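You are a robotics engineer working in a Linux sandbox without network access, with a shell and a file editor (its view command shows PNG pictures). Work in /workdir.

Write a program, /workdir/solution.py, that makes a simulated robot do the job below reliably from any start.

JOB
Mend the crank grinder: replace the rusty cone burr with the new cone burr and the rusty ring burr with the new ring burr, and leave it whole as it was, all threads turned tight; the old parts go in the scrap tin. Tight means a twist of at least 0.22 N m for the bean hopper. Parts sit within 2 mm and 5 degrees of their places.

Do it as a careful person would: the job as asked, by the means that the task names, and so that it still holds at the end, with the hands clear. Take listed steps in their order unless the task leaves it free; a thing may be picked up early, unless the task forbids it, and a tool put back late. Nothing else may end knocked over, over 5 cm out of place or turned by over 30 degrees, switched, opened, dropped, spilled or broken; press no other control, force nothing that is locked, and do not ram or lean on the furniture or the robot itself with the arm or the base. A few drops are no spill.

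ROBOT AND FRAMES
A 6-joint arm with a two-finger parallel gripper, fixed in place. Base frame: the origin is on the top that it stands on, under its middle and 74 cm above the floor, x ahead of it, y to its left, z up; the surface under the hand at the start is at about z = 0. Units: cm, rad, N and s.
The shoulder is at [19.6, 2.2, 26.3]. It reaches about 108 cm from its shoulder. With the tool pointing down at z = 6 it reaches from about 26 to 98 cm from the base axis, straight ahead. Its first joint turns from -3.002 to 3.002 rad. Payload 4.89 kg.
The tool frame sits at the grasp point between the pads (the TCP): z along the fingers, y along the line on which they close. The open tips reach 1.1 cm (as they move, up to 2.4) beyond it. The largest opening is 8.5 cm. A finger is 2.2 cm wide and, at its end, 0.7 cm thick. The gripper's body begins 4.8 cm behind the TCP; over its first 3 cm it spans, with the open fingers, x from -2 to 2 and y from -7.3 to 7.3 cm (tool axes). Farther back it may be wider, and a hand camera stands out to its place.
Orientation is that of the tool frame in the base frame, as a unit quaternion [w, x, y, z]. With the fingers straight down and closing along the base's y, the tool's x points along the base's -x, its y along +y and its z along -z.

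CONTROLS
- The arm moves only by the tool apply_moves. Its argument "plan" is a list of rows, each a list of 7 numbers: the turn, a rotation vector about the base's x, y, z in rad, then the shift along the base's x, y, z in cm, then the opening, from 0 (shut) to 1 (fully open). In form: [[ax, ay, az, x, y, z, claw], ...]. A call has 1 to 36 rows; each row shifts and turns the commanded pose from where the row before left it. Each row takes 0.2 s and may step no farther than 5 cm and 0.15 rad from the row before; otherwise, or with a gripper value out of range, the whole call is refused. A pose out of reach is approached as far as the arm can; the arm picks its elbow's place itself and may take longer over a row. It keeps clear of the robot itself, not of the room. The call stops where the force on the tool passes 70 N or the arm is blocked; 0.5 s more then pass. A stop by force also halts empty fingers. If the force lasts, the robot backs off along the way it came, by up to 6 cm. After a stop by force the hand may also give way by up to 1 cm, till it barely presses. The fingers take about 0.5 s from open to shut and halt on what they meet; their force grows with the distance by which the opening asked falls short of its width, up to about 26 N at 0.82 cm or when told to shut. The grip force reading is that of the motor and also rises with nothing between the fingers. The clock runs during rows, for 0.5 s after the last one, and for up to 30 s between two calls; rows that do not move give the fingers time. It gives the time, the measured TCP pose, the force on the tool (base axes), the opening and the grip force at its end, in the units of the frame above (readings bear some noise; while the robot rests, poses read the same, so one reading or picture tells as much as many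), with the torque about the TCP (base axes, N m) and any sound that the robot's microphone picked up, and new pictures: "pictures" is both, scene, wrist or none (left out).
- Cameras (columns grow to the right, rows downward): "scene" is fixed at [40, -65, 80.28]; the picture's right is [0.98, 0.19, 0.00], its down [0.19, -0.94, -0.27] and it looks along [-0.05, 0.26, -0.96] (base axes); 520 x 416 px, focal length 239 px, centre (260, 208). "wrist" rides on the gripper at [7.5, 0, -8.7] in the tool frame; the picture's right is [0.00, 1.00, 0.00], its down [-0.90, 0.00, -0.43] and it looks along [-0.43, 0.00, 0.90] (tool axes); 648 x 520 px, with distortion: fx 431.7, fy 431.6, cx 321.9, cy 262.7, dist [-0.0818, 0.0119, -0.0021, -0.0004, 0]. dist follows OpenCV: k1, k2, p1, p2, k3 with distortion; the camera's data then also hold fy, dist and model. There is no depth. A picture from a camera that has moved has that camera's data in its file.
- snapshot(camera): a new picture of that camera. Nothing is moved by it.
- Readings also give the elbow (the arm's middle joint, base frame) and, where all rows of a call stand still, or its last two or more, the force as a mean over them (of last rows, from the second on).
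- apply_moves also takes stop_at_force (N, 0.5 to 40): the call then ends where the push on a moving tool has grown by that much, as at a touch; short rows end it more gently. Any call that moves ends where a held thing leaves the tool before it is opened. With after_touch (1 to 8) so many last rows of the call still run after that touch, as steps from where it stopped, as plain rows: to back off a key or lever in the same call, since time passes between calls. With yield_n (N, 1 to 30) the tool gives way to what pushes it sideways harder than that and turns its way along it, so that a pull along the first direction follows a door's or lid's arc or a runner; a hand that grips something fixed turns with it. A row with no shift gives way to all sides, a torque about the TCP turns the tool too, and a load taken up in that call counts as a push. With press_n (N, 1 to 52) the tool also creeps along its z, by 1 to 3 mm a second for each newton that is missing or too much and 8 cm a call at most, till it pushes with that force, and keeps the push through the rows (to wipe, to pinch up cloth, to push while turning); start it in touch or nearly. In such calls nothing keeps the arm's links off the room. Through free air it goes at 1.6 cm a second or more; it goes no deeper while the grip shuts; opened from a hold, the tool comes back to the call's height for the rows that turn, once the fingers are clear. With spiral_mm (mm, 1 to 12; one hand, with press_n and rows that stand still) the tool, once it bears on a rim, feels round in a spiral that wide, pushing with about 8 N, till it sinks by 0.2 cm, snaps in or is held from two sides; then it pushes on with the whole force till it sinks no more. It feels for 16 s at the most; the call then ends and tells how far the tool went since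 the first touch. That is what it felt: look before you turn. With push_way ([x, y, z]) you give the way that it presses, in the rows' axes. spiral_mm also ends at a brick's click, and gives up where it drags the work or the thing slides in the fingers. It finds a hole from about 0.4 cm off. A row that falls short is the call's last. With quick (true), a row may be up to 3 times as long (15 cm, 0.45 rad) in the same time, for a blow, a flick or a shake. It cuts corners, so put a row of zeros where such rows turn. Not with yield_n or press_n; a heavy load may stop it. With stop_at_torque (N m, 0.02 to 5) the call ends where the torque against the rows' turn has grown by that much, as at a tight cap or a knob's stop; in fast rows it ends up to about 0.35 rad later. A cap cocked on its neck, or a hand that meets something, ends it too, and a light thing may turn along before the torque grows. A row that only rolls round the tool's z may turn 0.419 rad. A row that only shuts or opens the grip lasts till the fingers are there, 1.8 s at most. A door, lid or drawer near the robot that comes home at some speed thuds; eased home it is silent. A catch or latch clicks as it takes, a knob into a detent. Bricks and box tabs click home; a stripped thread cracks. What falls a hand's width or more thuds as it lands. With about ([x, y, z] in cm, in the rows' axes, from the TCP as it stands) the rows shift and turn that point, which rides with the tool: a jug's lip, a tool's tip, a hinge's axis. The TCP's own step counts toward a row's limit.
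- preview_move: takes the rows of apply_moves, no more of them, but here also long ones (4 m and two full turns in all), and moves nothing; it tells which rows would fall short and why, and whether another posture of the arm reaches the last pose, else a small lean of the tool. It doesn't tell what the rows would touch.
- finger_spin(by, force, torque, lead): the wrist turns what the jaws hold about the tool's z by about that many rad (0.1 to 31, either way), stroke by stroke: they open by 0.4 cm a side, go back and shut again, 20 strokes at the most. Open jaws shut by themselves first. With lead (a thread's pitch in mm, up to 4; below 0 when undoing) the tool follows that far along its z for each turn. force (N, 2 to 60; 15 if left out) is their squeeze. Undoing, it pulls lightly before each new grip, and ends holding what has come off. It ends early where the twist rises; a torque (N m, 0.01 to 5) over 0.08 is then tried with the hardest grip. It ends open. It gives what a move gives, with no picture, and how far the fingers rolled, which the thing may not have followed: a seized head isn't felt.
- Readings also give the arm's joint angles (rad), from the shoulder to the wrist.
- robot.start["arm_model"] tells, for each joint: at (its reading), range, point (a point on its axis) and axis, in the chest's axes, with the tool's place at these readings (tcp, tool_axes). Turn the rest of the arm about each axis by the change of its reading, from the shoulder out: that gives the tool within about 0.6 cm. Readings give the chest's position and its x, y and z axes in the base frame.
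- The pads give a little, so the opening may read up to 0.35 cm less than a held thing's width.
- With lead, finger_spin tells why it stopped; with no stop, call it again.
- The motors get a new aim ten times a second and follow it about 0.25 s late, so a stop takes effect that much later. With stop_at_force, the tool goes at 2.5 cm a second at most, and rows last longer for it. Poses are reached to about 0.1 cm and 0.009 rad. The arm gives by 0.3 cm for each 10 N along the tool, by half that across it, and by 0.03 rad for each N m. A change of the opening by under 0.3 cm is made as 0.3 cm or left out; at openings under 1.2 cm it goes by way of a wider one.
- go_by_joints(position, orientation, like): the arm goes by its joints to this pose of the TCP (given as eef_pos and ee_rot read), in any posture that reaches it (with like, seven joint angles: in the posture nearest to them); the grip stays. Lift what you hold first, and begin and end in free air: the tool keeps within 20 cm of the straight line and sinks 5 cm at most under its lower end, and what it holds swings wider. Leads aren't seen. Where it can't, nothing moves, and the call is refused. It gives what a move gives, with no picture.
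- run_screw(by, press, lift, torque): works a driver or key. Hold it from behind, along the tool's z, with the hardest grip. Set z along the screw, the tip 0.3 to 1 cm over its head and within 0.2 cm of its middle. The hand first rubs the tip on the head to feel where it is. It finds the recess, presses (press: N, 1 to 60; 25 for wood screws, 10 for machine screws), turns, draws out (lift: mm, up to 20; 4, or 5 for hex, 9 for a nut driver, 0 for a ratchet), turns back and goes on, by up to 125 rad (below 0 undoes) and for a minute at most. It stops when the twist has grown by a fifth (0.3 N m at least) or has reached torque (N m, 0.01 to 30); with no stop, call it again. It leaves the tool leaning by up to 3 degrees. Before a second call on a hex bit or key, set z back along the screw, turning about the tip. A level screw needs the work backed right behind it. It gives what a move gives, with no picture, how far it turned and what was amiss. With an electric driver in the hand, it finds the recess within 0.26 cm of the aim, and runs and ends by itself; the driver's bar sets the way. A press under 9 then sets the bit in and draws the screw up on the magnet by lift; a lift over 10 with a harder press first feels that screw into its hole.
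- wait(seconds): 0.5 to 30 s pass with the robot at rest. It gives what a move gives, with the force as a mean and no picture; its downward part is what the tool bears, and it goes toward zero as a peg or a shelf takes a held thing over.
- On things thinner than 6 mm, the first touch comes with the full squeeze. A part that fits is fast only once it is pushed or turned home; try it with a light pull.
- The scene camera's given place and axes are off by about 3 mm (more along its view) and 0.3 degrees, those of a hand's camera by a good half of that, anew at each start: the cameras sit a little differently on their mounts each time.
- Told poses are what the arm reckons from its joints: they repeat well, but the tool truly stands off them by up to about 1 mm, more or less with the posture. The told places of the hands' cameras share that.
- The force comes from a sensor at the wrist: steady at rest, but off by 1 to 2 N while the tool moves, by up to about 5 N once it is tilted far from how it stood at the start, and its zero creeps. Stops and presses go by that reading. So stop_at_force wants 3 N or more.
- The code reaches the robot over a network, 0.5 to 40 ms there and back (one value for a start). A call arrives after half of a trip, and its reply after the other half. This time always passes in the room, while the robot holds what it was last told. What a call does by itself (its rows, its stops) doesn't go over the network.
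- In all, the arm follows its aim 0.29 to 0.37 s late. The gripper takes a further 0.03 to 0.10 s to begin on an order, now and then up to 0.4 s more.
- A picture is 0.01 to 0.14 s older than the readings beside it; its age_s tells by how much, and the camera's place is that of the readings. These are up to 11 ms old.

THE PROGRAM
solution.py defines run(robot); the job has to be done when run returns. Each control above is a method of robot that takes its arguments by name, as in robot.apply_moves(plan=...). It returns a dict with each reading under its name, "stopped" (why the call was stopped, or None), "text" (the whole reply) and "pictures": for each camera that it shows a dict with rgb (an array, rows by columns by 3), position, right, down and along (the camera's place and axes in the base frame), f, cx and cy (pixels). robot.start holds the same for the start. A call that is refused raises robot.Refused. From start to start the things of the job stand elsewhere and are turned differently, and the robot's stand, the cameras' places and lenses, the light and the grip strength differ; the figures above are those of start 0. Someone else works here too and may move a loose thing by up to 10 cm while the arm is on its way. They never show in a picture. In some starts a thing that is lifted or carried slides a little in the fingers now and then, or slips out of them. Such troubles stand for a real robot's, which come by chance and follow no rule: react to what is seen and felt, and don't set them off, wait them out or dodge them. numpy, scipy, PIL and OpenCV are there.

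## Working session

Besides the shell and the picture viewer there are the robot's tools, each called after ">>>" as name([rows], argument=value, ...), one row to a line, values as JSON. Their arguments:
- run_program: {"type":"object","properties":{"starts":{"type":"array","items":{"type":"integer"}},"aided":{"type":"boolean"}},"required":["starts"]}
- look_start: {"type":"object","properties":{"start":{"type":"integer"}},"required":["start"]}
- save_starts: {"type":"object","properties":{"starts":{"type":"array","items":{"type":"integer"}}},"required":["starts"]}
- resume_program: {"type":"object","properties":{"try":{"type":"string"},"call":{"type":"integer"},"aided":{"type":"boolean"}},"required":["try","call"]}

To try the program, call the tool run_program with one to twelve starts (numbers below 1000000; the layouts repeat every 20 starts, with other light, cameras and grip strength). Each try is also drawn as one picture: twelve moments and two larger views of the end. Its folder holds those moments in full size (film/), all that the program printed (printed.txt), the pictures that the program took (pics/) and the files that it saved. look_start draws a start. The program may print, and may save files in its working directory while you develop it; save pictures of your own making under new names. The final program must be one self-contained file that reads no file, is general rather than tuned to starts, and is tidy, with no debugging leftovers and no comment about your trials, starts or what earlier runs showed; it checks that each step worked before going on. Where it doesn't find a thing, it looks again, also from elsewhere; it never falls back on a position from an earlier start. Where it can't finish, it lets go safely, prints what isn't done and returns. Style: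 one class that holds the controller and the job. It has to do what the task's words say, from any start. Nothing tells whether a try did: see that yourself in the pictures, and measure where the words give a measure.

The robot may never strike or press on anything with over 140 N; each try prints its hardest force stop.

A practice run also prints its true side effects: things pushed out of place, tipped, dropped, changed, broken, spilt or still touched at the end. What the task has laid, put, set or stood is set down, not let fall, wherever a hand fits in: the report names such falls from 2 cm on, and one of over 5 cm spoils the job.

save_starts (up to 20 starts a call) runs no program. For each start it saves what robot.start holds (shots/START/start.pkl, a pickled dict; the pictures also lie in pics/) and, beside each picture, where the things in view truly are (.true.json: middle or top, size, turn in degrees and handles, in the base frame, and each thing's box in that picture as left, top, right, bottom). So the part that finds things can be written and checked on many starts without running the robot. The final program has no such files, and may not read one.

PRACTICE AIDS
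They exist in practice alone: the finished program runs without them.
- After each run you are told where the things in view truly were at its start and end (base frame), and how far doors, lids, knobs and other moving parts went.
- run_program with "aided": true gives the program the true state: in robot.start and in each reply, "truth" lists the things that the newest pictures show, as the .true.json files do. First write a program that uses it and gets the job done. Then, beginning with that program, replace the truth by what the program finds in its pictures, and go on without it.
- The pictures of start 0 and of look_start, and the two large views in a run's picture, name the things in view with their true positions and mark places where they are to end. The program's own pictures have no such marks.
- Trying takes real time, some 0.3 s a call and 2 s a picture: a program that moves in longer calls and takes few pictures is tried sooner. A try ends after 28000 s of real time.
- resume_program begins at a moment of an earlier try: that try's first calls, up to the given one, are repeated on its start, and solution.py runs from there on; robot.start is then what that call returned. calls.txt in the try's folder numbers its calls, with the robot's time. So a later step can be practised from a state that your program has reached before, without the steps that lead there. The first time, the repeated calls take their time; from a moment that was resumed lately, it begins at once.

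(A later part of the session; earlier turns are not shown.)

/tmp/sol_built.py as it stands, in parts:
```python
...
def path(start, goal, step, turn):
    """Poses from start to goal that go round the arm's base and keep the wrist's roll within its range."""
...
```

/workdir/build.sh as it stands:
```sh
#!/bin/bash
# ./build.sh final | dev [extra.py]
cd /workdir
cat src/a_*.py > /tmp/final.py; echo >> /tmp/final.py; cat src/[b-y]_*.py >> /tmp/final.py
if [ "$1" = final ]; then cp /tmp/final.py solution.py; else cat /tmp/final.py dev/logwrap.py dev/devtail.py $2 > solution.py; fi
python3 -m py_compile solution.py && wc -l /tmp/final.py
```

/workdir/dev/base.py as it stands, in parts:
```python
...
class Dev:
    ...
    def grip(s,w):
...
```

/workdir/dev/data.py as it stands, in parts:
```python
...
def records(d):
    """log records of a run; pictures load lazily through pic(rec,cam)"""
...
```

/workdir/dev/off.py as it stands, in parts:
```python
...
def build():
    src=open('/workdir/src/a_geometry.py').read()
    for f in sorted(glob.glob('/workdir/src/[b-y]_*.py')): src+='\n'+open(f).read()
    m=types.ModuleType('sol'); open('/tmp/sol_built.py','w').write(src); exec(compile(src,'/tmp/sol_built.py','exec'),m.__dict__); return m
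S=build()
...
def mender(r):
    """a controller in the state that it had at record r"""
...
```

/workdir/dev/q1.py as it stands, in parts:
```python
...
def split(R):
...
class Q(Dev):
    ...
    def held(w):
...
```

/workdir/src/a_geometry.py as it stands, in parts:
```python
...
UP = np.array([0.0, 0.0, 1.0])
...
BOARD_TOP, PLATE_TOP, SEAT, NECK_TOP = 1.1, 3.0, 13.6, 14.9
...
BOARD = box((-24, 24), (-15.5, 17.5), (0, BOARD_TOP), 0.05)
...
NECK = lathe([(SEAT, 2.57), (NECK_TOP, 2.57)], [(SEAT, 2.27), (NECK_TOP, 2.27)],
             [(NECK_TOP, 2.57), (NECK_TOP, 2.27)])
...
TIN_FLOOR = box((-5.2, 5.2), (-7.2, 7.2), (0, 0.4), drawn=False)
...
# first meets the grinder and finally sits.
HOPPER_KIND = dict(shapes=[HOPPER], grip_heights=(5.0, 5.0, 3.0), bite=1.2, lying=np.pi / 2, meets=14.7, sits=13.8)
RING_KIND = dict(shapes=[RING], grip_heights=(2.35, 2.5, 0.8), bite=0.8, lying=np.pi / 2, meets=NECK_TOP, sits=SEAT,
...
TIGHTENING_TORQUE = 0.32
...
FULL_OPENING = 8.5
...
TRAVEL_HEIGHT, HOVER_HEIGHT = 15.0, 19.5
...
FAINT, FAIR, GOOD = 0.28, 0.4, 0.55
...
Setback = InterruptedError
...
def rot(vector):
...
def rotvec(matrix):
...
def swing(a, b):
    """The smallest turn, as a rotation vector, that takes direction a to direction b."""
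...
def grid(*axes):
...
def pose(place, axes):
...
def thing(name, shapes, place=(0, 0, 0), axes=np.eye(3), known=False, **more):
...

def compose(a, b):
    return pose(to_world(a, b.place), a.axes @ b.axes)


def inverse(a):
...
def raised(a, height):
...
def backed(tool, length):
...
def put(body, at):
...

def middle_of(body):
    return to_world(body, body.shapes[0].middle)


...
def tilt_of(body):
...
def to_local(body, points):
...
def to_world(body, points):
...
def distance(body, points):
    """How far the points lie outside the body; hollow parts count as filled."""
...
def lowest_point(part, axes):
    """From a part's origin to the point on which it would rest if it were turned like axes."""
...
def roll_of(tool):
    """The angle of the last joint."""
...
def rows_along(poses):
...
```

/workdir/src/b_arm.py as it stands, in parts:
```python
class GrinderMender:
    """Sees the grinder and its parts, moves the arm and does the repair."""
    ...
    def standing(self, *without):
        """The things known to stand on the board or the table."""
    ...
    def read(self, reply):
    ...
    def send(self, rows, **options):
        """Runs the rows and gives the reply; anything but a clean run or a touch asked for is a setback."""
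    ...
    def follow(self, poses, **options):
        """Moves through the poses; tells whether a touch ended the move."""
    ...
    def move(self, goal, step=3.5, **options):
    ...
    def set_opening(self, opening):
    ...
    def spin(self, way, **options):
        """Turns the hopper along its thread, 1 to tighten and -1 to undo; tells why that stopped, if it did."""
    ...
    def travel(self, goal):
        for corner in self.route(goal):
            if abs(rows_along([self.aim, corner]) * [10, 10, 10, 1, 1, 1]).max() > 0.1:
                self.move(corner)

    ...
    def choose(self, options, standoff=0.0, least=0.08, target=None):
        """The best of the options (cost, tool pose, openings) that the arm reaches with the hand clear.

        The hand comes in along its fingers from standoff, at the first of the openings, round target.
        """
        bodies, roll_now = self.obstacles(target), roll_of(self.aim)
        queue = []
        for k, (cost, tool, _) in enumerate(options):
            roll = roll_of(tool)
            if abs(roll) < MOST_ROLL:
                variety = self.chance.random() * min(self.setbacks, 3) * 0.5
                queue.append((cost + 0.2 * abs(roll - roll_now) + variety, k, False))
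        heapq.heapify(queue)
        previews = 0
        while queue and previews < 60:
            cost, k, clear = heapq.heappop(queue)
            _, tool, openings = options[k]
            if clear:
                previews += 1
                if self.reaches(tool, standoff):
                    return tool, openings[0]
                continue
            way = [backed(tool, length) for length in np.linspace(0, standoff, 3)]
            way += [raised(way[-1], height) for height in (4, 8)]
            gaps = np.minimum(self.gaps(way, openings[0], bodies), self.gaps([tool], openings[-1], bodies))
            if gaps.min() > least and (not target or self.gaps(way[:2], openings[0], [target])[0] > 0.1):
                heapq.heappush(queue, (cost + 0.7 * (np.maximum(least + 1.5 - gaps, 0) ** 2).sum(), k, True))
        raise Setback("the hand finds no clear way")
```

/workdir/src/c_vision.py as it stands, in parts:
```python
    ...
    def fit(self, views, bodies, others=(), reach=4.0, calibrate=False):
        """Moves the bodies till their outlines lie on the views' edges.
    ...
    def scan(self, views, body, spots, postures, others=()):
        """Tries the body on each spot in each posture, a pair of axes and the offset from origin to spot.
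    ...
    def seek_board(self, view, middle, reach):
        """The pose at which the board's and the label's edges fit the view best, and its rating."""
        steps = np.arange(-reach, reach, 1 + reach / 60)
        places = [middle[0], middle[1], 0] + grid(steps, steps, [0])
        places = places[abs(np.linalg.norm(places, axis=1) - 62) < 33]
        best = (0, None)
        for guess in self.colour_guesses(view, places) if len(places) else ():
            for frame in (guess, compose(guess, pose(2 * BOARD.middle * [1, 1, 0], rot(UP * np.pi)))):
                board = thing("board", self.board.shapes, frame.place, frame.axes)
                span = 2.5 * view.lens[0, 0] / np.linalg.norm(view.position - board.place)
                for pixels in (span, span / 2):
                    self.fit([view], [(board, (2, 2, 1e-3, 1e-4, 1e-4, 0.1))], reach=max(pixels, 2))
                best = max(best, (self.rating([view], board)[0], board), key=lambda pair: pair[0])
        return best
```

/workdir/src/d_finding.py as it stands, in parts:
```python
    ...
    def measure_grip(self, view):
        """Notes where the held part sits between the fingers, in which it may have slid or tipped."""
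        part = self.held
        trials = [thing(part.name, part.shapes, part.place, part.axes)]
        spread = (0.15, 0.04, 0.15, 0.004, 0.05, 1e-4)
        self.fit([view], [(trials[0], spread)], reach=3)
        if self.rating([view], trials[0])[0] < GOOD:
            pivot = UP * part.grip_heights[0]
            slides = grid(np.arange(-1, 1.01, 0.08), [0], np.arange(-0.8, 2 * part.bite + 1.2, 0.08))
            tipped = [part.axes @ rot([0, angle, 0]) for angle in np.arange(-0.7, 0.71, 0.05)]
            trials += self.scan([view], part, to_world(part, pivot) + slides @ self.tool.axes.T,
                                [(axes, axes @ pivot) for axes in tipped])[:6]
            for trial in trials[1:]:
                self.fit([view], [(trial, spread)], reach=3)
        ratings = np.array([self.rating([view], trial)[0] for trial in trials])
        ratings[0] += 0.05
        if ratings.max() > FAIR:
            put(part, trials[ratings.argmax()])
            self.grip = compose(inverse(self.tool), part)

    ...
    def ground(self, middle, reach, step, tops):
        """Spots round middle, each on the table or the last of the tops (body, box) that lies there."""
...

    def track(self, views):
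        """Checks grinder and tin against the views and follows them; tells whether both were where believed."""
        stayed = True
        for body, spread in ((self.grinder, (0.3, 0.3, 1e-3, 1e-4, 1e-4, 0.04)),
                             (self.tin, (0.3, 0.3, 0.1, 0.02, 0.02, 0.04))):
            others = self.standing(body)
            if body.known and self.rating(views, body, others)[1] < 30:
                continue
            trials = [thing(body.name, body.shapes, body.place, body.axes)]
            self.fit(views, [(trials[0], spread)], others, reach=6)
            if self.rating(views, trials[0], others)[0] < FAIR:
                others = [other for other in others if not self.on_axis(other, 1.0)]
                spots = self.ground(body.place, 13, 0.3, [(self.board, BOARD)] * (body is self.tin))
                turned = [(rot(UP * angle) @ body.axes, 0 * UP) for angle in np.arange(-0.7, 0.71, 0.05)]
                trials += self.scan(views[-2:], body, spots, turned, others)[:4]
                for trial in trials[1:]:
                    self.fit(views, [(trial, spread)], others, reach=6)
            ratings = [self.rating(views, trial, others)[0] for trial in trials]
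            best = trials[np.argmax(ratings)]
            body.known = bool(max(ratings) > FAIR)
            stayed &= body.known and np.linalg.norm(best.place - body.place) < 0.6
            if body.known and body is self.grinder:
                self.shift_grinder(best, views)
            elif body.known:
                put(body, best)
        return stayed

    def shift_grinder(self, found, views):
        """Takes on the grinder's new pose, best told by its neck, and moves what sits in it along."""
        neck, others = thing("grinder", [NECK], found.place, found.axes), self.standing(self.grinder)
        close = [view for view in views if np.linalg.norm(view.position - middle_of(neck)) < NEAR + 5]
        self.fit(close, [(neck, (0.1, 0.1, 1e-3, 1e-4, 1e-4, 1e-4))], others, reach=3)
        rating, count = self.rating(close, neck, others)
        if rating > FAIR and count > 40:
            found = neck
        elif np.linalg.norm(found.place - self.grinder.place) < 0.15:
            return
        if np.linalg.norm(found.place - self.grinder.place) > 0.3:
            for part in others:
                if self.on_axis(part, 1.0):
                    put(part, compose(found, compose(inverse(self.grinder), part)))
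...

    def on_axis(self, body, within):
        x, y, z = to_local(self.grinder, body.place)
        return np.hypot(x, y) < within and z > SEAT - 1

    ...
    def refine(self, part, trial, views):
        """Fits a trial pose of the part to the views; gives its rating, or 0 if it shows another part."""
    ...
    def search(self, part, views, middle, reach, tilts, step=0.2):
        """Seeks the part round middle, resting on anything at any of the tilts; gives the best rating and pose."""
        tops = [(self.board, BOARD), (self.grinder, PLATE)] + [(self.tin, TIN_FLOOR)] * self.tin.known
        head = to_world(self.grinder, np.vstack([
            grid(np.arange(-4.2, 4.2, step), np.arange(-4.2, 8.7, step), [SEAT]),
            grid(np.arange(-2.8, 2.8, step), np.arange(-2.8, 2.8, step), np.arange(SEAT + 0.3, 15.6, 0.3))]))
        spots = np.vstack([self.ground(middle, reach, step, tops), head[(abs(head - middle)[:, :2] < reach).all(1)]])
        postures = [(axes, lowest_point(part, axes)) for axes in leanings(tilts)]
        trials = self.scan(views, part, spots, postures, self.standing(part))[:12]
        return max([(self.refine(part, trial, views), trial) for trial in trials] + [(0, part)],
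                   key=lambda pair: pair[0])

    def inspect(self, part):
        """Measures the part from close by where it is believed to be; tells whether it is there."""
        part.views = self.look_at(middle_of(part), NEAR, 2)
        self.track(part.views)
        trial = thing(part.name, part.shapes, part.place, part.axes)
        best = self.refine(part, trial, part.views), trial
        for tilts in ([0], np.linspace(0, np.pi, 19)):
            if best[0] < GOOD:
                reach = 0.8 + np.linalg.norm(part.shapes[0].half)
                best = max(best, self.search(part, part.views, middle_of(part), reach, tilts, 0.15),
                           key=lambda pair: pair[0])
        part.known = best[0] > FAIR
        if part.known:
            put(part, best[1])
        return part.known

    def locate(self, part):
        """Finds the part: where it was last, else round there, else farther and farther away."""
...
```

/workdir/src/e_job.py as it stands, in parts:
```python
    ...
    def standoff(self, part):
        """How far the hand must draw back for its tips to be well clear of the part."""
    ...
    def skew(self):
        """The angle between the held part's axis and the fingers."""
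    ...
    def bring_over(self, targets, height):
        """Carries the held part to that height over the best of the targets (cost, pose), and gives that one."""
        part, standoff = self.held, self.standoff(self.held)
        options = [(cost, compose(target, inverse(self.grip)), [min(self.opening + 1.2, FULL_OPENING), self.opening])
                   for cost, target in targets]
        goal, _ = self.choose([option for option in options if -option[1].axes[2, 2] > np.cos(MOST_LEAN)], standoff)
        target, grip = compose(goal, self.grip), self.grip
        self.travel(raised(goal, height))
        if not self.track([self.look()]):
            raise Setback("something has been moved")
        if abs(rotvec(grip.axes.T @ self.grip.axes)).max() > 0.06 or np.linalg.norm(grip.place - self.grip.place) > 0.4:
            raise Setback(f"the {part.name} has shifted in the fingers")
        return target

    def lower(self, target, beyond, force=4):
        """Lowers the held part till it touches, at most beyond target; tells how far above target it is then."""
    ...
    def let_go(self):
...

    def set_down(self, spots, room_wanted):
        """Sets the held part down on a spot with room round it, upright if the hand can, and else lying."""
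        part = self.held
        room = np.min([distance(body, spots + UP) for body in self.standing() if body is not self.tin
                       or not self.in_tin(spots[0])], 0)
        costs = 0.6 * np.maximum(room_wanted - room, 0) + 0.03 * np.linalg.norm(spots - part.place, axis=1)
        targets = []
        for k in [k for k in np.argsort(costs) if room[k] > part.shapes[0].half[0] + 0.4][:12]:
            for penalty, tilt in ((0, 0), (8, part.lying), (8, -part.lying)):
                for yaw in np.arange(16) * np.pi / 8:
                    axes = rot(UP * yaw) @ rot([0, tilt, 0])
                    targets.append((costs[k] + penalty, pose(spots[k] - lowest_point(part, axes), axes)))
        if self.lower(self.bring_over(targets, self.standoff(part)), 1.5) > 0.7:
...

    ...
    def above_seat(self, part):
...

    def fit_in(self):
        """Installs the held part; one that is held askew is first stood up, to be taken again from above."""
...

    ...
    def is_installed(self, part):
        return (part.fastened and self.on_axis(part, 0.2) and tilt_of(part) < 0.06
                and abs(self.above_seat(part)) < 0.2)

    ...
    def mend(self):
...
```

View /workdir/view/a.png

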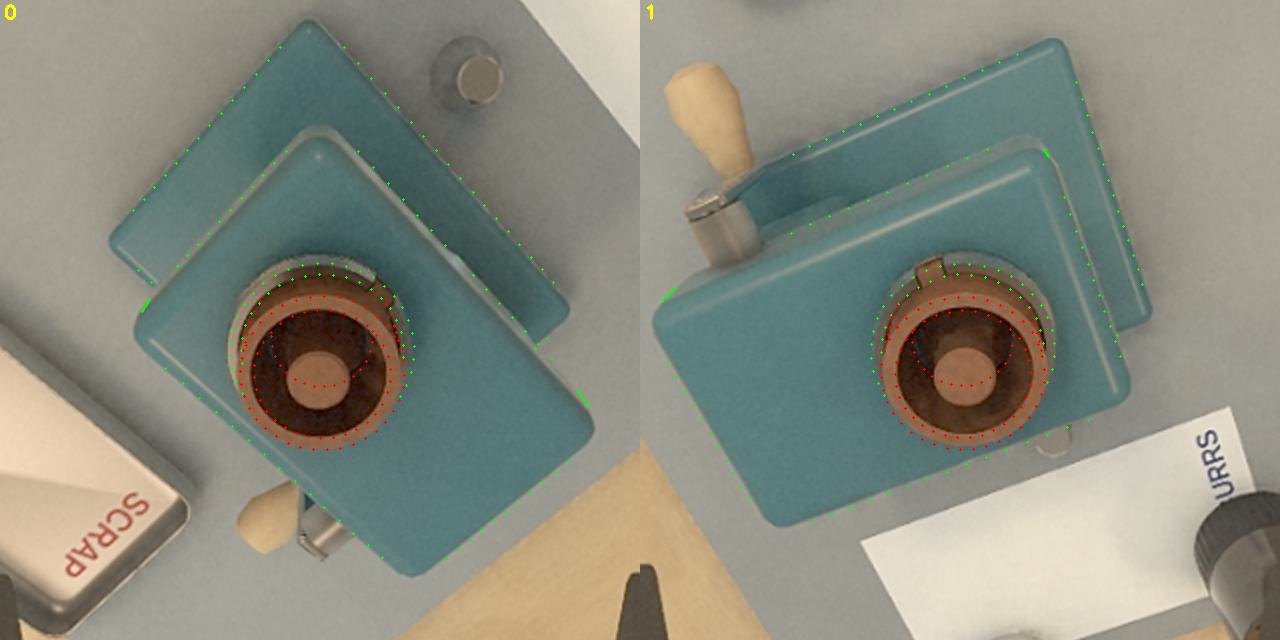

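```bash
cd /workdir && python3 - <<'E'
def sub(p,a,b):
    s=open(p).read(); assert s.count(a)==1,(p,a,s.count(a)); open(p,'w').write(s.replace(a,b))
def between(p,a,b,new):
    s=open(p).read(); i=s.index(a); j=s.index(b,i); open(p,'w').write(s[:i]+new+s[j:])
between('src/d_finding.py','    def track(self, views):','    def on_axis(','''    def track(self, views):
        """Checks grinder and tin against the views and follows them; tells whether both were where believed."""
        stayed = True
        for body, spread in ((self.grinder, (0.3, 0.3, 1e-3, 1e-4, 1e-4, 0.04)),
                             (self.tin, (0.3, 0.3, 0.1, 0.02, 0.02, 0.04))):
            others = self.standing(body)
            rating, count = self.rating(views, body, others)
            if body.known and (count < 30 or rating > GOOD):
                continue
            trials = [copy_of(body)]
            self.fit(views, [(trials[0], spread)], others, reach=6)
            if self.rating(views, trials[0], others)[0] < GOOD:
                others = [other for other in others if not self.on_axis(other, 1.0)]
                spots = self.ground(body.place, 13, 0.3, [(self.board, BOARD)] * (body is self.tin))
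                turned = [(rot(UP * angle) @ body.axes, 0 * UP) for angle in np.arange(-0.7, 0.71, 0.05)]
                trials += self.scan(views[-2:], body, spots, turned, others)[:4]
                for trial in trials[1:]:
                    self.fit(views, [(trial, spread)], others, reach=4)
            rating, best = best_of([(self.rating(views, trial, others)[0], trial) for trial in trials]
                                   + [(rating + 0.1, body)] * body.known)
            body.known = bool(rating > FAIR)
            stayed &= body.known and np.linalg.norm(best.place - body.place) < 0.6
            if body.known:
                self.shift(body, best)
        return stayed

    def shift(self, body, found):
        """Takes on the body's new pose, and moves along what sits in it."""
        for part in self.parts:
            if part.known and part is not self.held and (
                    self.in_tin(part.place) if body is self.tin else self.on_axis(part, 1.0)):
                put(part, compose(found, compose(inverse(body), part)))
        put(body, found)

    def centre_on_neck(self, views):
        """Finds the burr axis more exactly from the rims of the grinder's neck, where close views show them."""
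        others, found = self.standing(self.grinder), [(FAIR, self.grinder)]
        for offset in grid((-0.2, 0, 0.2), (-0.2, 0, 0.2), [0]):
            neck = thing("grinder", [NECK], self.grinder.place + offset, self.grinder.axes)
            self.fit(views, [(neck, (0.1, 0.1, 1e-3, 1e-4, 1e-4, 1e-4))], others, reach=3)
            rating, count = self.rating(views, neck, others)
            found.append((rating * (count > 40), neck))
        put(self.grinder, best_of(found)[1])

''')
sub('src/d_finding.py','''        part.known = best[0] > FAIR
        if part.known:
            put(part, best[1])
''','''        part.known = best[0] > FAIR
        if part.known:
            put(part, best[1])
            if self.on_axis(part, 0.5):
                self.centre_on_neck(part.views)
''')
sub('src/d_finding.py','''        return max([(self.refine(part, trial, views), trial) for trial in trials] + [(0, part)],
                   key=lambda pair: pair[0])''','''        return best_of([(self.refine(part, trial, views), trial) for trial in trials] + [(0, part)])''')
sub('src/d_finding.py','''        trial = thing(part.name, part.shapes, part.place, part.axes)
        best =''','''        trial = copy_of(part)
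        best =''')
sub('src/d_finding.py','''                best = max(best, self.search(part, part.views, middle_of(part), reach, tilts, 0.15),
                           key=lambda pair: pair[0])''','''                best = best_of([best, self.search(part, part.views, middle_of(part), reach, tilts, 0.15)])''')
sub('src/d_finding.py','trials = [thing(part.name, part.shapes, part.place, part.axes)]','trials = [copy_of(part)]')
sub('src/c_vision.py','best = max(best, (self.rating([view], board)[0], board), key=lambda pair: pair[0])','best = best_of([best, (self.rating([view], board)[0], board)])')
sub('src/a_geometry.py','''def compose(a, b):''','''def copy_of(body):
    return thing(body.name, body.shapes, body.place, body.axes)


def best_of(rated):
    """The best of the pairs (rating, candidate)."""
    return max(rated, key=lambda pair: pair[0])


def compose(a, b):''')
sub('src/b_arm.py','cost + 0.2 * abs(roll - roll_now) + variety','cost + 0.1 * abs(roll - roll_now) + 0.1 * roll ** 2 + variety')
between('src/e_job.py','    def set_down(','    def fit_in(','''    def set_down(self, spots, liked, room_wanted):
        """Sets the held part on a spot near liked with room round it, upright if the hand can, and else lying."""
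        part = self.held
        room = np.min([distance(body, spots + UP) for body in self.standing()], 0)
        costs = 0.6 * np.maximum(room_wanted - room, 0) + np.linalg.norm(spots - liked, axis=1) / room_wanted ** 1.5
        targets = []
        for k in [k for k in np.argsort(costs) if room[k] > part.shapes[0].half[0] + 0.4][:12]:
            for penalty, tilt in ((0, 0), (8, part.lying), (8, -part.lying)):
                for yaw in np.arange(16) * np.pi / 8:
                    axes = rot(UP * yaw) @ rot([0, tilt, 0])
                    targets.append((costs[k] + penalty, pose(spots[k] - lowest_point(part, axes), axes)))
        if self.lower(self.bring_over(targets, self.standoff(part)), 1.5) > 0.8:
            raise Setback("something is in the way")
        self.let_go()

    def in_tin(self, point):
        x, y, z = to_local(self.tin, point)
        return abs(x) < TIN_FLOOR.half[0] and abs(y) < TIN_FLOOR.half[1] and z < 5

    def park(self):
        spots = to_world(self.board, grid(np.arange(-20, 21, 2), np.arange(-11.5, 14, 2), [BOARD_TOP]))
        self.set_down(spots[[not self.in_tin(spot) for spot in spots]], self.held.place, 11)

    def scrap(self):
        spots = to_world(self.tin, grid(np.arange(-3, 3.1, 1), np.arange(-5, 5.1, 1), [0.9]))
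        liked = to_world(self.tin, (0, -3 if self.held is self.old_ring else 3, 0))
        self.set_down(spots - 0.5 * UP, liked, 3.5)

    def bring_to_axis(self):
        """Lowers the held part onto the burr axis, with room left for the wrist to turn it.

        If it lands on a rim, the hand feels round for the way in.
        """
        part = self.held
        seat = raised(self.grinder, part.sits)
        targets = [pose(seat.place, rot(UP * yaw)) for yaw in np.arange(24) * np.pi / 12]
        targets = [(0, target) for target in targets if 0.6 < abs(roll_of(compose(target, inverse(self.grip)))) < 2.3]
        target = self.bring_over(targets, HOVER_HEIGHT - part.sits)
        rim = pose(self.grinder.place + UP * part.meets, target.axes)
        if self.lower(rim, part.meets - part.sits + 0.4, 5) > -0.15:
            self.send(np.zeros((2, 6)), press_n=8, spiral_mm=4)
        if part.place[2] > part.meets + 0.4:
            raise Setback("it does not go in")

    def turn(self, angle, step, **options):
        """Turns the held part about its own place; tells whether it met a stop."""
        centre, angles = self.held.place, np.linspace(0, angle, int(abs(angle) / step) + 2)
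        return self.follow([pose(centre + rot(UP * a) @ (self.aim.place - centre), rot(UP * a) @ self.aim.axes)
                            for a in angles], **options)

    def seat(self):
        """Turns the held burr under a light push till its key catches, and seats it in the middle of its play."""
        part = self.held
        self.bring_to_axis()
        way = np.sign(roll_of(self.aim))
        if not self.turn(way * (part.key_period + 0.1), 0.045, press_n=4, stop_at_torque=0.1):
            raise Setback("its key does not catch")
        self.turn(-way * (part.key_play + 0.01), 0.04)
        self.move(raised(self.aim, min(part.sits - part.place[2], 0) - 0.5), 0.2, stop_at_force=5)
        if part.place[2] > part.sits + 0.8:
            raise Setback("it does not go home")
        self.let_go()
        part.fastened = True

    def screw_on(self):
        hopper = self.held
        self.bring_to_axis()
        self.held, hopper.known = None, True
        if self.skew() > 0.02 or abs(self.grip.place[0]) > 0.1:
            self.set_opening(FULL_OPENING - 1)
            upright = rot(swing(self.aim.axes[:, 2], -UP)) @ self.aim.axes
            self.move(pose([*hopper.place[:2], self.aim.place[2]], upright))
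        hopper.fastened = "torque asked" in self.spin(1, torque=TIGHTENING_TORQUE)
        put(hopper, raised(self.grinder, hopper.sits))
        self.set_opening(FULL_OPENING)
        self.move(backed(self.aim, self.standoff(hopper) + 1), 2)

''')
sub('src/e_job.py','abs(self.above_seat(part)) < 0.2)','abs(part.place[2] - part.sits) < 0.2)')
sub('src/e_job.py','''        spots = to_world(self.tin, grid(np.arange(-3, 3.1, 1), np.arange(-5, 5.1, 1), [0.9]))
        liked = to_world(self.tin, (0, -3 if self.held is self.old_ring else 3, 0))
        self.set_down(spots - 0.5 * UP, liked, 3.5)''','''        spots = to_world(self.tin, grid(np.arange(-3, 4), np.arange(-5, 6), [0.4]))
        self.set_down(spots, to_world(self.tin, (0, -3 if self.held is self.old_ring else 3, 0)), 3.5)''')
sub('src/a_geometry.py','meets=14.7, sits=13.8','meets=15.0, sits=13.8')
E
cat > dev/logwrap.py <<'E'


class Logged:
    """Development only: records every reply."""
    def __init__(self, robot):
        self._r = robot; self.start = robot.start; self.Refused = robot.Refused; self.m = None
        self.log = []; self.tag = ''; self.true = {}; self.n = 0; self._note('start', {}, robot.start)
    def _note(self, name, kw, out):
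        rec = {k: v for k, v in out.items() if k != 'pictures'}
        rec['pictures'] = {c: {k: v for k, v in p.items() if k != 'rgb'} for c, p in (out.get('pictures') or {}).items()}
        rec['call'] = name; rec['kw'] = kw; rec['tag'] = self.tag
        m = self.m
        if m:
            rec['belief'] = {b.name: (b.place.copy(), b.axes.copy(), b.known) for b in (m.board, m.leaflet, m.grinder, m.tin, *m.parts)}
            rec['belief'].update(mount=m.mount.copy(), held=m.held and m.held.name, grip=m.grip and (m.grip.place, m.grip.axes))
        self.log.append(rec)
        for t in out.get('truth') or []:
            if 'centre' in t: self.true[t['name']] = t
    def save(self):
        import pickle
        pickle.dump(self.log, open('log.pkl', 'wb'))
    def __getattr__(self, name):
        f = getattr(self._r, name)
        def g(**kw):
            out = f(**kw); self._note(name, kw, out); return out
        return g
E
cat > dev/devtail.py <<'E'


# ---- development only
import time as _time, pickle as _pickle, traceback as _tb
np.set_printoptions(precision=2, suppress=True, linewidth=200)
_lines = []
_print = print
def print(*a, **k): _lines.append(' '.join(map(str, a)))
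def _cmp(m, b):
    name = {'grinder': 'crank grinder', 'board': 'grinder repair board'}.get(b.name, b.name)
    t = m.robot.true.get(name)
    if not t: return '(no truth)'
    c = np.array(t['centre'])
    mine = to_world(b, [0, 1.5, 8.25]) if b.name == 'grinder' else to_world(b, [0, 0, 1.1]) if b.name == 'scrap tin' else middle_of(b)
    return 'err %s tilt %.0f/%s yaw %s' % (mine - c, np.degrees(tilt_of(b)), t.get('tilt'), t.get('yaw'))
def _trace(name, after):
    f = getattr(GrinderMender, name)
    def g(self, *a, **k):
        old = self.robot.tag; self.robot.tag = name + ':' + (a[0].name if a and hasattr(a[0], 'name') else self.held.name if self.held else '')
        tag = self.robot.tag; t0 = _time.process_time(); held = self.held
        try: out = f(self, *a, **k)
        finally: self.robot.tag = old
        txt = after(self, a, out, held)
        if txt is not None: print('  [%d t%.0f c%.1f] %s %s' % (len(self.robot.log) - 1, max(r.get('time', 0) for r in self.robot.log[-70:]), _time.process_time() - t0, tag.replace(' burr', ''), txt))
        return out
    setattr(GrinderMender, name, g)
def _G(m, b): return to_local(m.board, middle_of(b)).round(1)
_trace('seek_board', lambda m, a, o, h: '%.2f %s' % (o[0], o[1] and o[1].place))
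_trace('survey', lambda m, a, o, h: 'mount %s %s | ' % (m.mount[:3], np.degrees(m.mount[3:])) + ' | '.join(b.name + ' ' + _cmp(m, b) for b in (m.grinder, m.tin, m.hopper, m.new_cone, m.new_ring)))
_trace('search', lambda m, a, o, h: '%d tilts reach %.0f: %.2f at G%s %s' % (len(a[4]), a[3], o[0], _G(m, o[1]), _cmp(m, o[1])))
_trace('inspect', lambda m, a, o, h: '%s %.2f G%s z %.2f %s' % (o, m.rating(a[0].views, a[0], m.standing(a[0]))[0], _G(m, a[0]), a[0].place[2], _cmp(m, a[0])) + (' | grinder ' + _cmp(m, m.grinder) + ' off %s' % to_local(m.grinder, a[0].place)[:2] if m.on_axis(a[0], 1) else ''))
_trace('shift', lambda m, a, o, h: _cmp(m, a[0]))
_trace('track', lambda m, a, o, h: None if o else 'MOVED grinder %s %s tin %s %s' % (m.grinder.known, _cmp(m, m.grinder), m.tin.known, _cmp(m, m.tin)))
_trace('measure_grip', lambda m, a, o, h: '%.2f grip %s skew %.1f %s' % (m.rating([a[0]], h)[0], m.grip.place, np.degrees(m.skew()), _cmp(m, h)))
_trace('pick_up', lambda m, a, o, h: 'w %.2f grip %s skew %.1f lean %.0f roll %.1f' % (m.opening, m.grip.place, np.degrees(m.skew()), 180 - np.degrees(tilt_of(m.tool)), roll_of(m.tool)))
_trace('lower', lambda m, a, o, h: 'above %.2f z %.2f %s' % (o, h.place[2], _cmp(m, h)))
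_trace('bring_to_axis', lambda m, a, o, h: None if 'spiral_mm' not in m.robot.log[-1]['kw'] else 'SPIRAL z %.2f %s %s' % (h.place[2], _cmp(m, h), m.robot.log[-1]['text'].split('\n')[0][:300]))
_trace('turn', lambda m, a, o, h: '%.2f %s roll %.3f z %.2f Tz %s %s' % (a[0], o, roll_of(m.tool), h.place[2], m.robot.log[-1]['ft_torque'][2], _cmp(m, h)))
_trace('spin', lambda m, a, o, h: '%s %s' % (o, [r.get('fingers rolled') for r in m.robot.log[-3:] if r['call'] == 'finger_spin']))
def _verdict(m):
    T = m.robot.true
    if 'crank grinder' not in T: return ''
    g = T['crank grinder']; R = rot(UP * np.radians(g['yaw'])); axis = np.array(g['centre']) - R @ [0, 1.5, 0]
    out = []; ok = True
    for n, z, per in (('new cone burr', 15.3, 60), ('new ring burr', 15.1, 180), ('bean hopper', 17.8, 0)):
        t = T[n]; d = np.linalg.norm(np.array(t['centre']) - [*axis[:2], z]); y = (t['yaw'] - g['yaw'] + per / 2) % per - per / 2 if per else (t['yaw'] - g['yaw'])% 360
        ok &= d < 0.25 and (not per or abs(y) <= 4); out.append('%.1f/%d' % (d, y))
    for n in ('rusty cone burr', 'rusty ring burr'):
        d = (np.array(T[n]['centre']) - T['scrap tin']['centre']) @ rot(UP * np.radians(T['scrap tin']['yaw'])); ok &= abs(d[0]) < 5 and abs(d[1]) < 7 and d[2] < 1.6
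    return ('OK ' if ok else 'BAD ') + ' '.join(out)
def run(robot):
    t0 = _time.time(); r = Logged(robot); m = r.m = GrinderMender(r)
    try:
        _prepare(m)
        m.mend()
    except Exception: _lines.append(_tb.format_exc()); _print(_tb.format_exc()[-600:])
    finally:
        r.save(); print(_verdict(m), 'real %.0f cpu %.0f' % (_time.time() - t0, _time.process_time())); open('trace.txt', 'w').write('\n'.join(_lines) + '\n')
        _print(_lines[-2][:90], _lines[-1], '| setbacks', sum(l.startswith('Trying') for l in _lines))
def _prepare(m): pass
E
./build.sh dev
```

```text
1183 /tmp/final.py
```

>>> run_program(starts=[0,2,3,4,5,6,7,9], aided=true)

```text
start 0: the program ran to its end; ended at 242 s after 83 calls; force stops 0; side effects: none; picture: runs/016_start0/film.png
truly, at the start (base frame, cm): new cone burr middle [46.0, -25.3, 2.8], turned 102.0 degrees; new ring burr middle [38.3, -0.6, 2.6], turned -154.0 degrees; bean hopper middle [53.4, -18.7, 17.8], turned -45.0 degrees; scrap tin top [63.6, -33.2, 1.5], turned -45.0 degrees
truly, at the end (base frame, cm): new cone burr middle [46.0, -25.3, 2.8], turned 102.0 degrees; new ring burr middle [38.3, -0.6, 2.6], turned -154.0 degrees; bean hopper middle [34.0, -15.5, 5.1], turned -7.0 degrees; rusty cone burr middle [53.4, -18.7, 15.3], turned -45.0 degrees; rusty ring burr middle [50.9, 1.4, 2.6], turned -7.0 degrees; scrap tin top [63.6, -33.2, 1.5], turned -45.0 degrees; crank grinder middle [54.4, -17.7, 8.3], turned -45.0 degrees; grinder crank middle [62.5, -19.7, 8.1], turned to 0.0 degrees (shut 0.0, open 360.0); grinder repair board middle [54.1, -18.0, 0.6], turned -45.0 degrees
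truly, parts that move: grinder crank turns from 0 (shut) to 360 (open) degrees: 0 at the start, 0 to 0 on the way, 0 at the end
  [79 t237 c0.0] lower:rusty ring above -0.08 z 1.03 err [ 0.12 -0.02 -0.07] tilt 0/0 yaw  BAD 15.9/27 26.7/71 23.4/38 real 337 cpu 39 | setbacks 10

start 2: the program ran to its end; ended at 247 s after 82 calls; force stops 0; side effects: none; picture: runs/016_start2/film.png
truly, at the start (base frame, cm): new cone burr middle [24.4, -43.3, 2.8], turned 45.0 degrees; new ring burr middle [40.7, -39.9, 2.6], turned 111.0 degrees; bean hopper middle [29.5, -56.0, 17.8], turned -90.0 degrees; rusty cone burr middle [29.5, -56.0, 15.3], turned -90.0 degrees; rusty ring burr middle [29.5, -56.0, 15.1], turned -90.0 degrees; scrap tin top [26.5, -73.5, 1.5], turned -90.0 degrees; crank grinder middle [31.0, -56.0, 8.3], turned -90.0 degrees; grinder crank middle [35.3, -63.1, 8.1], turned to 0.0 degrees (shut 0.0, open 360.0)
truly, at the end (base frame, cm): new cone burr middle [24.4, -43.3, 2.8], turned 45.0 degrees; new ring burr middle [40.7, -39.9, 2.6], turned 111.0 degrees; bean hopper middle [17.9, -36.0, 5.1], turned -38.0 degrees; rusty cone burr middle [29.5, -56.0, 15.3], turned -90.0 degrees; rusty ring burr middle [29.9, -35.9, 2.6], turned -120.0 degrees; scrap tin top [26.5, -73.5, 1.5], turned -90.0 degrees; crank grinder middle [31.0, -56.0, 8.3], turned -90.0 degrees; grinder crank middle [35.2, -63.1, 8.1], turned to 0.0 degrees (shut 0.0, open 360.0); grinder repair board middle [30.5, -56.0, 0.6], turned -90.0 degrees
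truly, parts that move: grinder crank turns from 0 (shut) to 360 (open) degrees: 0 at the start, 0 to 0 on the way, 0 at the end
  [78 t242 c0.0] lower:rusty ring above -0.18 z 0.92 err [-0.04 -0.07 -0.18] tilt 0/0 yaw  BAD 18.5/15 23.3/21 26.4/52 real 335 cpu 34 | setbacks 10

start 3: the program ran to its end; ended at 244 s after 82 calls; force stops 0; side effects: none; picture: runs/016_start3/film.png
truly, at the start (base frame, cm): new cone burr middle [35.5, -33.7, 2.8], turned 176.0 degrees; new ring burr middle [18.7, -39.7, 2.6], turned -26.0 degrees; bean hopper middle [29.5, -56.0, 17.8], turned -90.0 degrees; rusty cone burr middle [29.5, -56.0, 15.3], turned -90.0 degrees; rusty ring burr middle [29.5, -56.0, 15.1], turned -90.0 degrees; scrap tin top [26.5, -73.5, 1.5], turned -90.0 degrees
truly, at the end (base frame, cm): new cone burr middle [35.5, -33.7, 2.8], turned 176.0 degrees; new ring burr middle [18.7, -39.7, 2.6], turned -26.0 degrees; bean hopper middle [41.9, -42.2, 5.1], turned -30.0 degrees; rusty cone burr middle [29.5, -56.0, 15.3], turned -90.0 degrees; rusty ring burr middle [30.0, -42.1, 2.6], turned -52.0 degrees; scrap tin top [26.5, -73.5, 1.5], turned -90.0 degrees; crank grinder middle [31.0, -56.0, 8.3], turned -90.0 degrees; grinder crank middle [35.2, -63.1, 8.1], turned to 0.0 degrees (shut 0.0, open 360.0); grinder repair board middle [30.5, -56.0, 0.6], turned -90.0 degrees; scrap tin middle [26.5, -73.5, 2.2], turned -90.0 degrees
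truly, parts that move: grinder crank turns from 0 (shut) to 360 (open) degrees: 0 at the start, 0 to 0 on the way, 0 at the end
  [78 t238 c0.0] lower:rusty ring above -0.07 z 1.02 err [ 0.04  0.03 -0.08] tilt 0/0 yaw  BAD 26.3/26 23.2/64 22.5/60 real 344 cpu 35 | setbacks 10

start 4: the program ran to its end; ended at 248 s after 82 calls; force stops 0; side effects: none; picture: runs/016_start4/film.png
truly, at the start (base frame, cm): new cone burr middle [48.5, -23.1, 2.8], turned -85.0 degrees; new ring burr middle [56.9, -2.7, 2.6], turned 167.0 degrees; bean hopper middle [60.5, -18.8, 17.8], turned -45.0 degrees; scrap tin top [70.7, -33.2, 1.5], turned -45.0 degrees
truly, at the end (base frame, cm): new cone burr middle [48.5, -23.1, 2.8], turned -85.0 degrees; new ring burr middle [56.9, -2.7, 2.6], turned 167.0 degrees; bean hopper middle [43.6, -9.8, 5.1], turned 14.0 degrees; rusty cone burr middle [60.4, -18.8, 15.3], turned -45.0 degrees; rusty ring burr middle [77.8, -18.4, 2.6], turned -1.0 degrees; scrap tin top [70.7, -33.2, 1.5], turned -45.0 degrees; grinder crank middle [69.5, -19.7, 8.1], turned to 0.0 degrees (shut 0.0, open 360.0); crank grinder middle [61.4, -17.7, 8.3], turned -45.0 degrees; grinder leaflet middle [103.2, -20.0, 13.3], turned -46.0 degrees; scrap tin middle [70.7, -33.2, 2.2], turned -45.0 degrees; grinder repair board middle [61.2, -18.0, 0.6], turned -45.0 degrees
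truly, parts that move: grinder crank turns from 0 (shut) to 360 (open) degrees: 0 at the start, 0 to 0 on the way, 0 at the end
  [78 t242 c0.0] lower:rusty ring above -0.06 z 1.05 err [-0.07 -0.02 -0.05] tilt 0/0 yaw  BAD 17.8/20 20.6/32 22.8/59 real 352 cpu 35 | setbacks 10

start 5: the program ran to its end; ended at 263 s after 88 calls; force stops 0; side effects: none; picture: runs/016_start5/film.png
truly, at the start (base frame, cm): new cone burr middle [19.5, -29.6, 2.8], turned -136.0 degrees; new ring burr middle [17.4, -38.6, 2.6], turned 102.0 degrees; bean hopper middle [29.5, -51.0, 17.8], turned -90.0 degrees; rusty cone burr middle [29.5, -51.0, 15.3], turned -90.0 degrees; rusty ring burr middle [29.5, -51.0, 15.1], turned -90.0 degrees; scrap tin top [26.5, -68.5, 1.5], turned -90.0 degrees; crank grinder middle [31.0, -51.0, 8.3], turned -90.0 degrees; grinder crank middle [35.3, -58.1, 8.1], turned to 0.0 degrees (shut 0.0, open 360.0); grinder repair board middle [30.5, -51.0, 0.6], turned -90.0 degrees; scrap tin middle [26.5, -68.5, 2.2], turned -90.0 degrees
truly, at the end (base frame, cm): new cone burr middle [19.5, -29.6, 2.8], turned -135.0 degrees; new ring burr middle [17.4, -38.6, 2.6], turned 102.0 degrees; bean hopper middle [32.1, -33.1, 5.1], turned -30.0 degrees; rusty cone burr middle [29.5, -51.0, 15.3], turned -90.0 degrees; rusty ring burr middle [42.1, -33.0, 2.6], turned -80.0 degrees; scrap tin top [26.5, -68.5, 1.5], turned -90.0 degrees; crank grinder middle [31.0, -51.0, 8.3], turned -90.0 degrees; grinder crank middle [35.2, -58.1, 8.1], turned to 0.0 degrees (shut 0.0, open 360.0); grinder repair board middle [30.5, -51.0, 0.6], turned -90.0 degrees
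truly, parts that move: grinder crank turns from 0 (shut) to 360 (open) degrees: 0 at the start, 0 to 0 on the way, 0 at the end
  [84 t257 c0.0] lower:rusty ring above -0.08 z 1.02 err [-0.05  0.   -0.08] tilt 0/0 yaw  BAD 26.7/15 21.4/12 22.1/60 real 362 cpu 35 | setbacks 10

start 6: the program ran to its end; ended at 255 s after 82 calls; force stops 0; side effects: none; picture: runs/016_start6/film.png
truly, at the start (base frame, cm): new cone burr middle [42.9, -48.2, 2.8], turned 64.0 degrees; new ring burr middle [36.2, -44.7, 2.6], turned 70.0 degrees; bean hopper middle [29.5, -56.0, 17.8], turned -90.0 degrees; rusty cone burr middle [29.5, -56.0, 15.3], turned -90.0 degrees; rusty ring burr middle [29.5, -56.0, 15.1], turned -90.0 degrees; scrap tin top [26.5, -73.5, 1.5], turned -90.0 degrees
truly, at the end (base frame, cm): new cone burr middle [42.9, -48.2, 2.8], turned 64.0 degrees; new ring burr middle [36.2, -44.7, 2.6], turned 70.0 degrees; bean hopper middle [24.0, -38.0, 5.1], turned -29.0 degrees; rusty cone burr middle [29.5, -56.0, 15.3], turned -90.0 degrees; rusty ring burr middle [41.9, -35.9, 2.6], turned -91.0 degrees; scrap tin top [26.5, -73.5, 1.5], turned -90.0 degrees; crank grinder middle [31.0, -56.0, 8.3], turned -90.0 degrees; grinder crank middle [35.2, -63.1, 8.1], turned to 0.0 degrees (shut 0.0, open 360.0); grinder repair board middle [30.5, -56.0, 0.6], turned -90.0 degrees
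truly, parts that move: grinder crank turns from 0 (shut) to 360 (open) degrees: 0 at the start, 0 to 0 on the way, 0 at the end
  [78 t250 c0.0] lower:rusty ring above -0.11 z 0.99 err [ 0.   -0.02 -0.11] tilt 0/0 yaw  BAD 19.9/-26 18.1/-20 22.7/61 real 355 cpu 34 | setbacks 10

start 7: the program ran to its end; ended at 256 s after 87 calls; force stops 0; side effects: none; picture: runs/016_start7/film.png
truly, at the start (base frame, cm): new cone burr middle [49.0, -65.8, 2.8], turned 95.0 degrees; new ring burr middle [34.0, -53.1, 2.6], turned 49.0 degrees; bean hopper middle [24.4, -59.0, 17.8], turned 135.0 degrees; rusty cone burr middle [24.4, -59.0, 15.3], turned 135.0 degrees; rusty ring burr middle [24.4, -59.0, 15.1], turned 135.0 degrees; scrap tin top [14.2, -44.5, 1.5], turned 135.0 degrees; grinder crank middle [15.3, -58.1, 8.1], turned to 0.0 degrees (shut 0.0, open 360.0); crank grinder middle [23.3, -60.1, 8.3], turned 135.0 degrees
truly, at the end (base frame, cm): new cone burr middle [49.0, -65.8, 2.8], turned 95.0 degrees; new ring burr middle [34.0, -53.1, 2.6], turned 49.0 degrees; bean hopper middle [35.3, -73.5, 5.1], turned -150.0 degrees; rusty cone burr middle [24.4, -59.0, 15.3], turned 135.0 degrees; rusty ring burr middle [39.6, -63.5, 2.6], turned 128.0 degrees; scrap tin top [14.1, -44.5, 1.5], turned 135.0 degrees; crank grinder middle [23.3, -60.1, 8.3], turned 135.0 degrees; grinder crank middle [15.3, -58.1, 8.1], turned to 0.0 degrees (shut 0.0, open 360.0); grinder repair board middle [23.7, -59.7, 0.6], turned 135.0 degrees; scrap tin middle [14.1, -44.5, 2.2], turned 135.0 degrees
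truly, parts that move: grinder crank turns from 0 (shut) to 360 (open) degrees: 0 at the start, 0 to 0 on the way, 0 at the end
  [83 t251 c0.0] lower:rusty ring above -0.13 z 0.98 err [-0.06 -0.13 -0.12] tilt 0/0 yaw  BAD 28.4/20 16.9/-86 22.1/75 real 362 cpu 35 | setbacks 11

start 9: the program ran to its end; ended at 245 s after 82 calls; force stops 0; side effects: none; picture: runs/016_start9/film.png
truly, at the start (base frame, cm): new cone burr middle [28.9, -47.2, 2.8], turned -97.0 degrees; new ring burr middle [35.7, -33.7, 2.6], turned -143.0 degrees; bean hopper middle [29.5, -56.0, 17.8], turned -90.0 degrees; rusty cone burr middle [29.5, -56.0, 15.3], turned -90.0 degrees; rusty ring burr middle [29.5, -56.0, 15.1], turned -90.0 degrees; scrap tin top [26.5, -73.5, 1.5], turned -90.0 degrees; crank grinder middle [31.0, -56.0, 8.3], turned -90.0 degrees; grinder crank middle [35.3, -63.1, 8.1], turned to 0.0 degrees (shut 0.0, open 360.0)
truly, at the end (base frame, cm): new cone burr middle [28.9, -47.2, 2.8], turned -97.0 degrees; new ring burr middle [35.7, -33.7, 2.6], turned -143.0 degrees; bean hopper middle [17.9, -40.2, 5.1], turned -52.0 degrees; rusty cone burr middle [29.5, -56.0, 15.3], turned -90.0 degrees; rusty ring burr middle [41.9, -41.9, 2.6], turned -99.0 degrees; scrap tin top [26.5, -73.5, 1.5], turned -90.0 degrees; crank grinder middle [31.0, -56.0, 8.3], turned -90.0 degrees; grinder crank middle [35.2, -63.1, 8.1], turned to 0.0 degrees (shut 0.0, open 360.0); grinder repair board middle [30.5, -56.0, 0.6], turned -90.0 degrees
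truly, parts that move: grinder crank turns from 0 (shut) to 360 (open) degrees: 0 at the start, 0 to 0 on the way, 0 at the end
  [78 t240 c0.0] lower:rusty ring above 0.00 z 1.11 err [ 0.01 -0.13  0.01] tilt 0/0 yaw - BAD 15.3/-7 26.3/-53 23.4/38 real 342 cpu 34 | setbacks 10
```

```bash
cd /workdir && python3 - <<'E'
import sys; sys.path.insert(0,'dev')
open('dev/ed.py','w').write('''def sub(p,a,b):
    p='/workdir/src/'+p; s=open(p).read(); assert s.count(a)==1,(p,a,s.count(a)); open(p,'w').write(s.replace(a,b))
def between(p,a,b,new):
    p='/workdir/src/'+p; s=open(p).read(); i=s.index(a); j=s.index(b,i) if b else len(s); open(p,'w').write(s[:i]+new+s[j:])
''')
from ed import *
sub('e_job.py','def set_down(self, spots, liked, room_wanted):','def set_down(self, spots, liked, neighbours, room_wanted):')
sub('e_job.py','for body in self.standing()], 0)','for body in neighbours], 0)')
sub('e_job.py','for spot in spots]], self.held.place, 11)','for spot in spots]], self.held.place, self.standing(), 11)')
sub('e_job.py','''grid(np.arange(-3, 4), np.arange(-5, 6), [0.4]))
        self.set_down(spots, to_world(self.tin, (0, -3 if self.held is self.old_ring else 3, 0)), 3.5)''','''grid(np.arange(-2, 3), np.arange(-4, 5), [0.4]))
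        liked = to_world(self.tin, (0, -3 if self.held is self.old_ring else 3, 0))
        self.set_down(spots, liked, self.standing(self.tin), 4)''')
E
cat >> dev/off.py <<'E'
class Fake:
    """a robot that reaches everything"""
    Refused=ValueError
    def preview_move(self,plan): return {'stopped':None}
class Got(Exception): pass
E
cat > /tmp/t2.py <<'E'
from off import *
import time
for run in ('016_start0','016_start7'):
    L=records('runs/'+run)
    k=max(r['i'] for r in L if r['tag'].startswith('pick_up:rusty ring'))
    m=mender(L[k]); m.robot=Fake(); m.read(L[k]['state'])
    def travel(goal): raise Got(goal)
    m.travel=travel
    t=time.time()
    try: m.scrap()
    except Got as g: p=S.compose(g.args[0],m.grip); print(S.to_local(m.tin,p.place),time.time()-t)
    S.put(m.old_ring,S.pose(S.to_world(m.tin,[0,-3,0.4]),np.eye(3))); m.held=m.old_cone; m.opening=1.56; m.grip.place=np.array([0,0,4.3])
    try: m.scrap()
    except Got as g: p=S.compose(g.args[0],m.grip); print(S.to_local(m.tin,p.place),time.time()-t)
E
./py /tmp/t2.py; grep -h "spin\|shift" runs/016_*/trace.txt | cut -c1-150; ./build.sh dev
```

```text
[ 0.01 -2.02  4.35] 0.23372817039489746
[0.01 2.98 4.4 ] 0.4200174808502197
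[-0.01 -3.    4.35] 0.1359691619873047
[-0.01  3.    4.4 ] 0.25446248054504395
  [13 t26 c0.0] shift:grinder err [ 0.05 -0.04 -0.05] tilt 0/0 yaw -45.0
  [13 t26 c0.0] shift:scrap tin err [ 0.03 -0.09 -0.12] tilt 0/0 yaw -45.0
  [37 t182 c0.1] spin: it has come off its thread and is still held [-15.533, -6.283]
  [55 t206 c0.0] shift:grinder err [ 0.25 -0.06 -0.05] tilt 0/0 yaw -45.0
  [62 t216 c0.0] shift:grinder err [ 0.04 -0.02 -0.05] tilt 0/0 yaw -45.0
  [13 t27 c0.0] shift:grinder err [-0.07 -0.04 -0.05] tilt 0/0 yaw -90.0
  [13 t27 c0.0] shift:scrap tin err [-0.04 -0.05 -0.13] tilt 0/0 yaw -90.0
  [36 t184 c0.1] spin: it has come off its thread and is still held [-15.882, -6.283]
  [13 t28 c0.0] shift:grinder err [ 0.01 -0.05 -0.05] tilt 0/0 yaw -90.0
  [13 t28 c0.0] shift:scrap tin err [-0.01 -0.05 -0.01] tilt 0/0 yaw -90.0
  [36 t183 c0.1] spin: it has come off its thread and is still held [-15.708, -6.283]
  [13 t27 c0.0] shift:grinder err [-0.03  0.01 -0.05] tilt 0/0 yaw -45.0
  [13 t27 c0.0] shift:scrap tin err [-0.05 -0.07 -0.03] tilt 0/0 yaw -45.0
  [36 t185 c0.1] spin: it has come off its thread and is still held [-15.708, -6.283]
  [13 t26 c0.0] shift:grinder err [ 0.02  0.02 -0.05] tilt 0/0 yaw -90.0
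  [13 t26 c0.0] shift:scrap tin err [ 0.01  0.05 -0.08] tilt 0/0 yaw -90.0
  [36 t195 c0.1] spin: it has come off its thread and is still held [-12.584, -9.425]
  [13 t26 c0.0] shift:grinder err [-0.05 -0.02 -0.05] tilt 0/0 yaw -90.0
  [13 t26 c0.0] shift:scrap tin err [-0.02 -0.03 -0.01] tilt 0/0 yaw -90.0
  [36 t192 c0.1] spin: it has come off its thread and is still held [-12.584, -9.425]
  [13 t27 c0.0] shift:grinder err [-0.01  0.   -0.05] tilt 0/0 yaw 135.0
  [13 t27 c0.0] shift:scrap tin err [-0.13 -0.04 -0.13] tilt 0/0 yaw 135.0
  [36 t186 c0.1] spin: it has come off its thread and is still held [-15.882, -6.283]
Trying again with the bean hopper: the bean hopper has shifted in the fingers.
  [13 t26 c0.0] shift:grinder err [-0.01 -0.11 -0.05] tilt 0/0 yaw -90.0
  [13 t26 c0.0] shift:scrap tin err [ 0.08 -0.18  0.04] tilt 0/0 yaw -90.0
  [36 t182 c0.1] spin: it has come off its thread and is still held [-15.708, -6.283]
  [54 t207 c0.0] shift:grinder err [-0.01 -0.11 -0.05] tilt 0/0 yaw -90.0
1184 /tmp/final.py
```

```bash
cd /workdir && ./py - <<'E'
from ed import *
sub('d_finding.py','''            rating, best = best_of([(self.rating(views, trial, others)[0], trial) for trial in trials]
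                                   + [(rating + 0.1, body)] * body.known)
            body.known = bool(rating > FAIR)
            stayed &= body.known and np.linalg.norm(best.place - body.place) < 0.6
            if body.known:
                self.shift(body, best)
        return stayed
''','''            rating, best = best_of([(self.rating(views, trial, others)[0], trial) for trial in trials]
                                   + [(rating + 0.1, body)] * body.known)
            if rating < FAIR or not body.known or not is_near(best, body, 0.4, 0.06):
                stayed, body.known = False, bool(rating > FAIR)
                if body.known:
                    self.shift(body, best)
        return stayed
''')
sub('a_geometry.py','''def middle_of(body):''','''def is_near(a, b, length, angle):
    return np.linalg.norm(a.place - b.place) < length and np.linalg.norm(rotvec(a.axes.T @ b.axes)) < angle


def middle_of(body):''')
sub('e_job.py','''        if abs(rotvec(grip.axes.T @ self.grip.axes)).max() > 0.06 or np.linalg.norm(grip.place - self.grip.place) > 0.4:''','''        if not is_near(grip, self.grip, 0.4, 0.07):''')
sub('b_arm.py','''            if abs(rows_along([self.aim, corner]) * [10, 10, 10, 1, 1, 1]).max() > 0.1:''','''            if not is_near(self.aim, corner, 0.1, 0.01):''')
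E
./build.sh dev
```

```text
1188 /tmp/final.py
```

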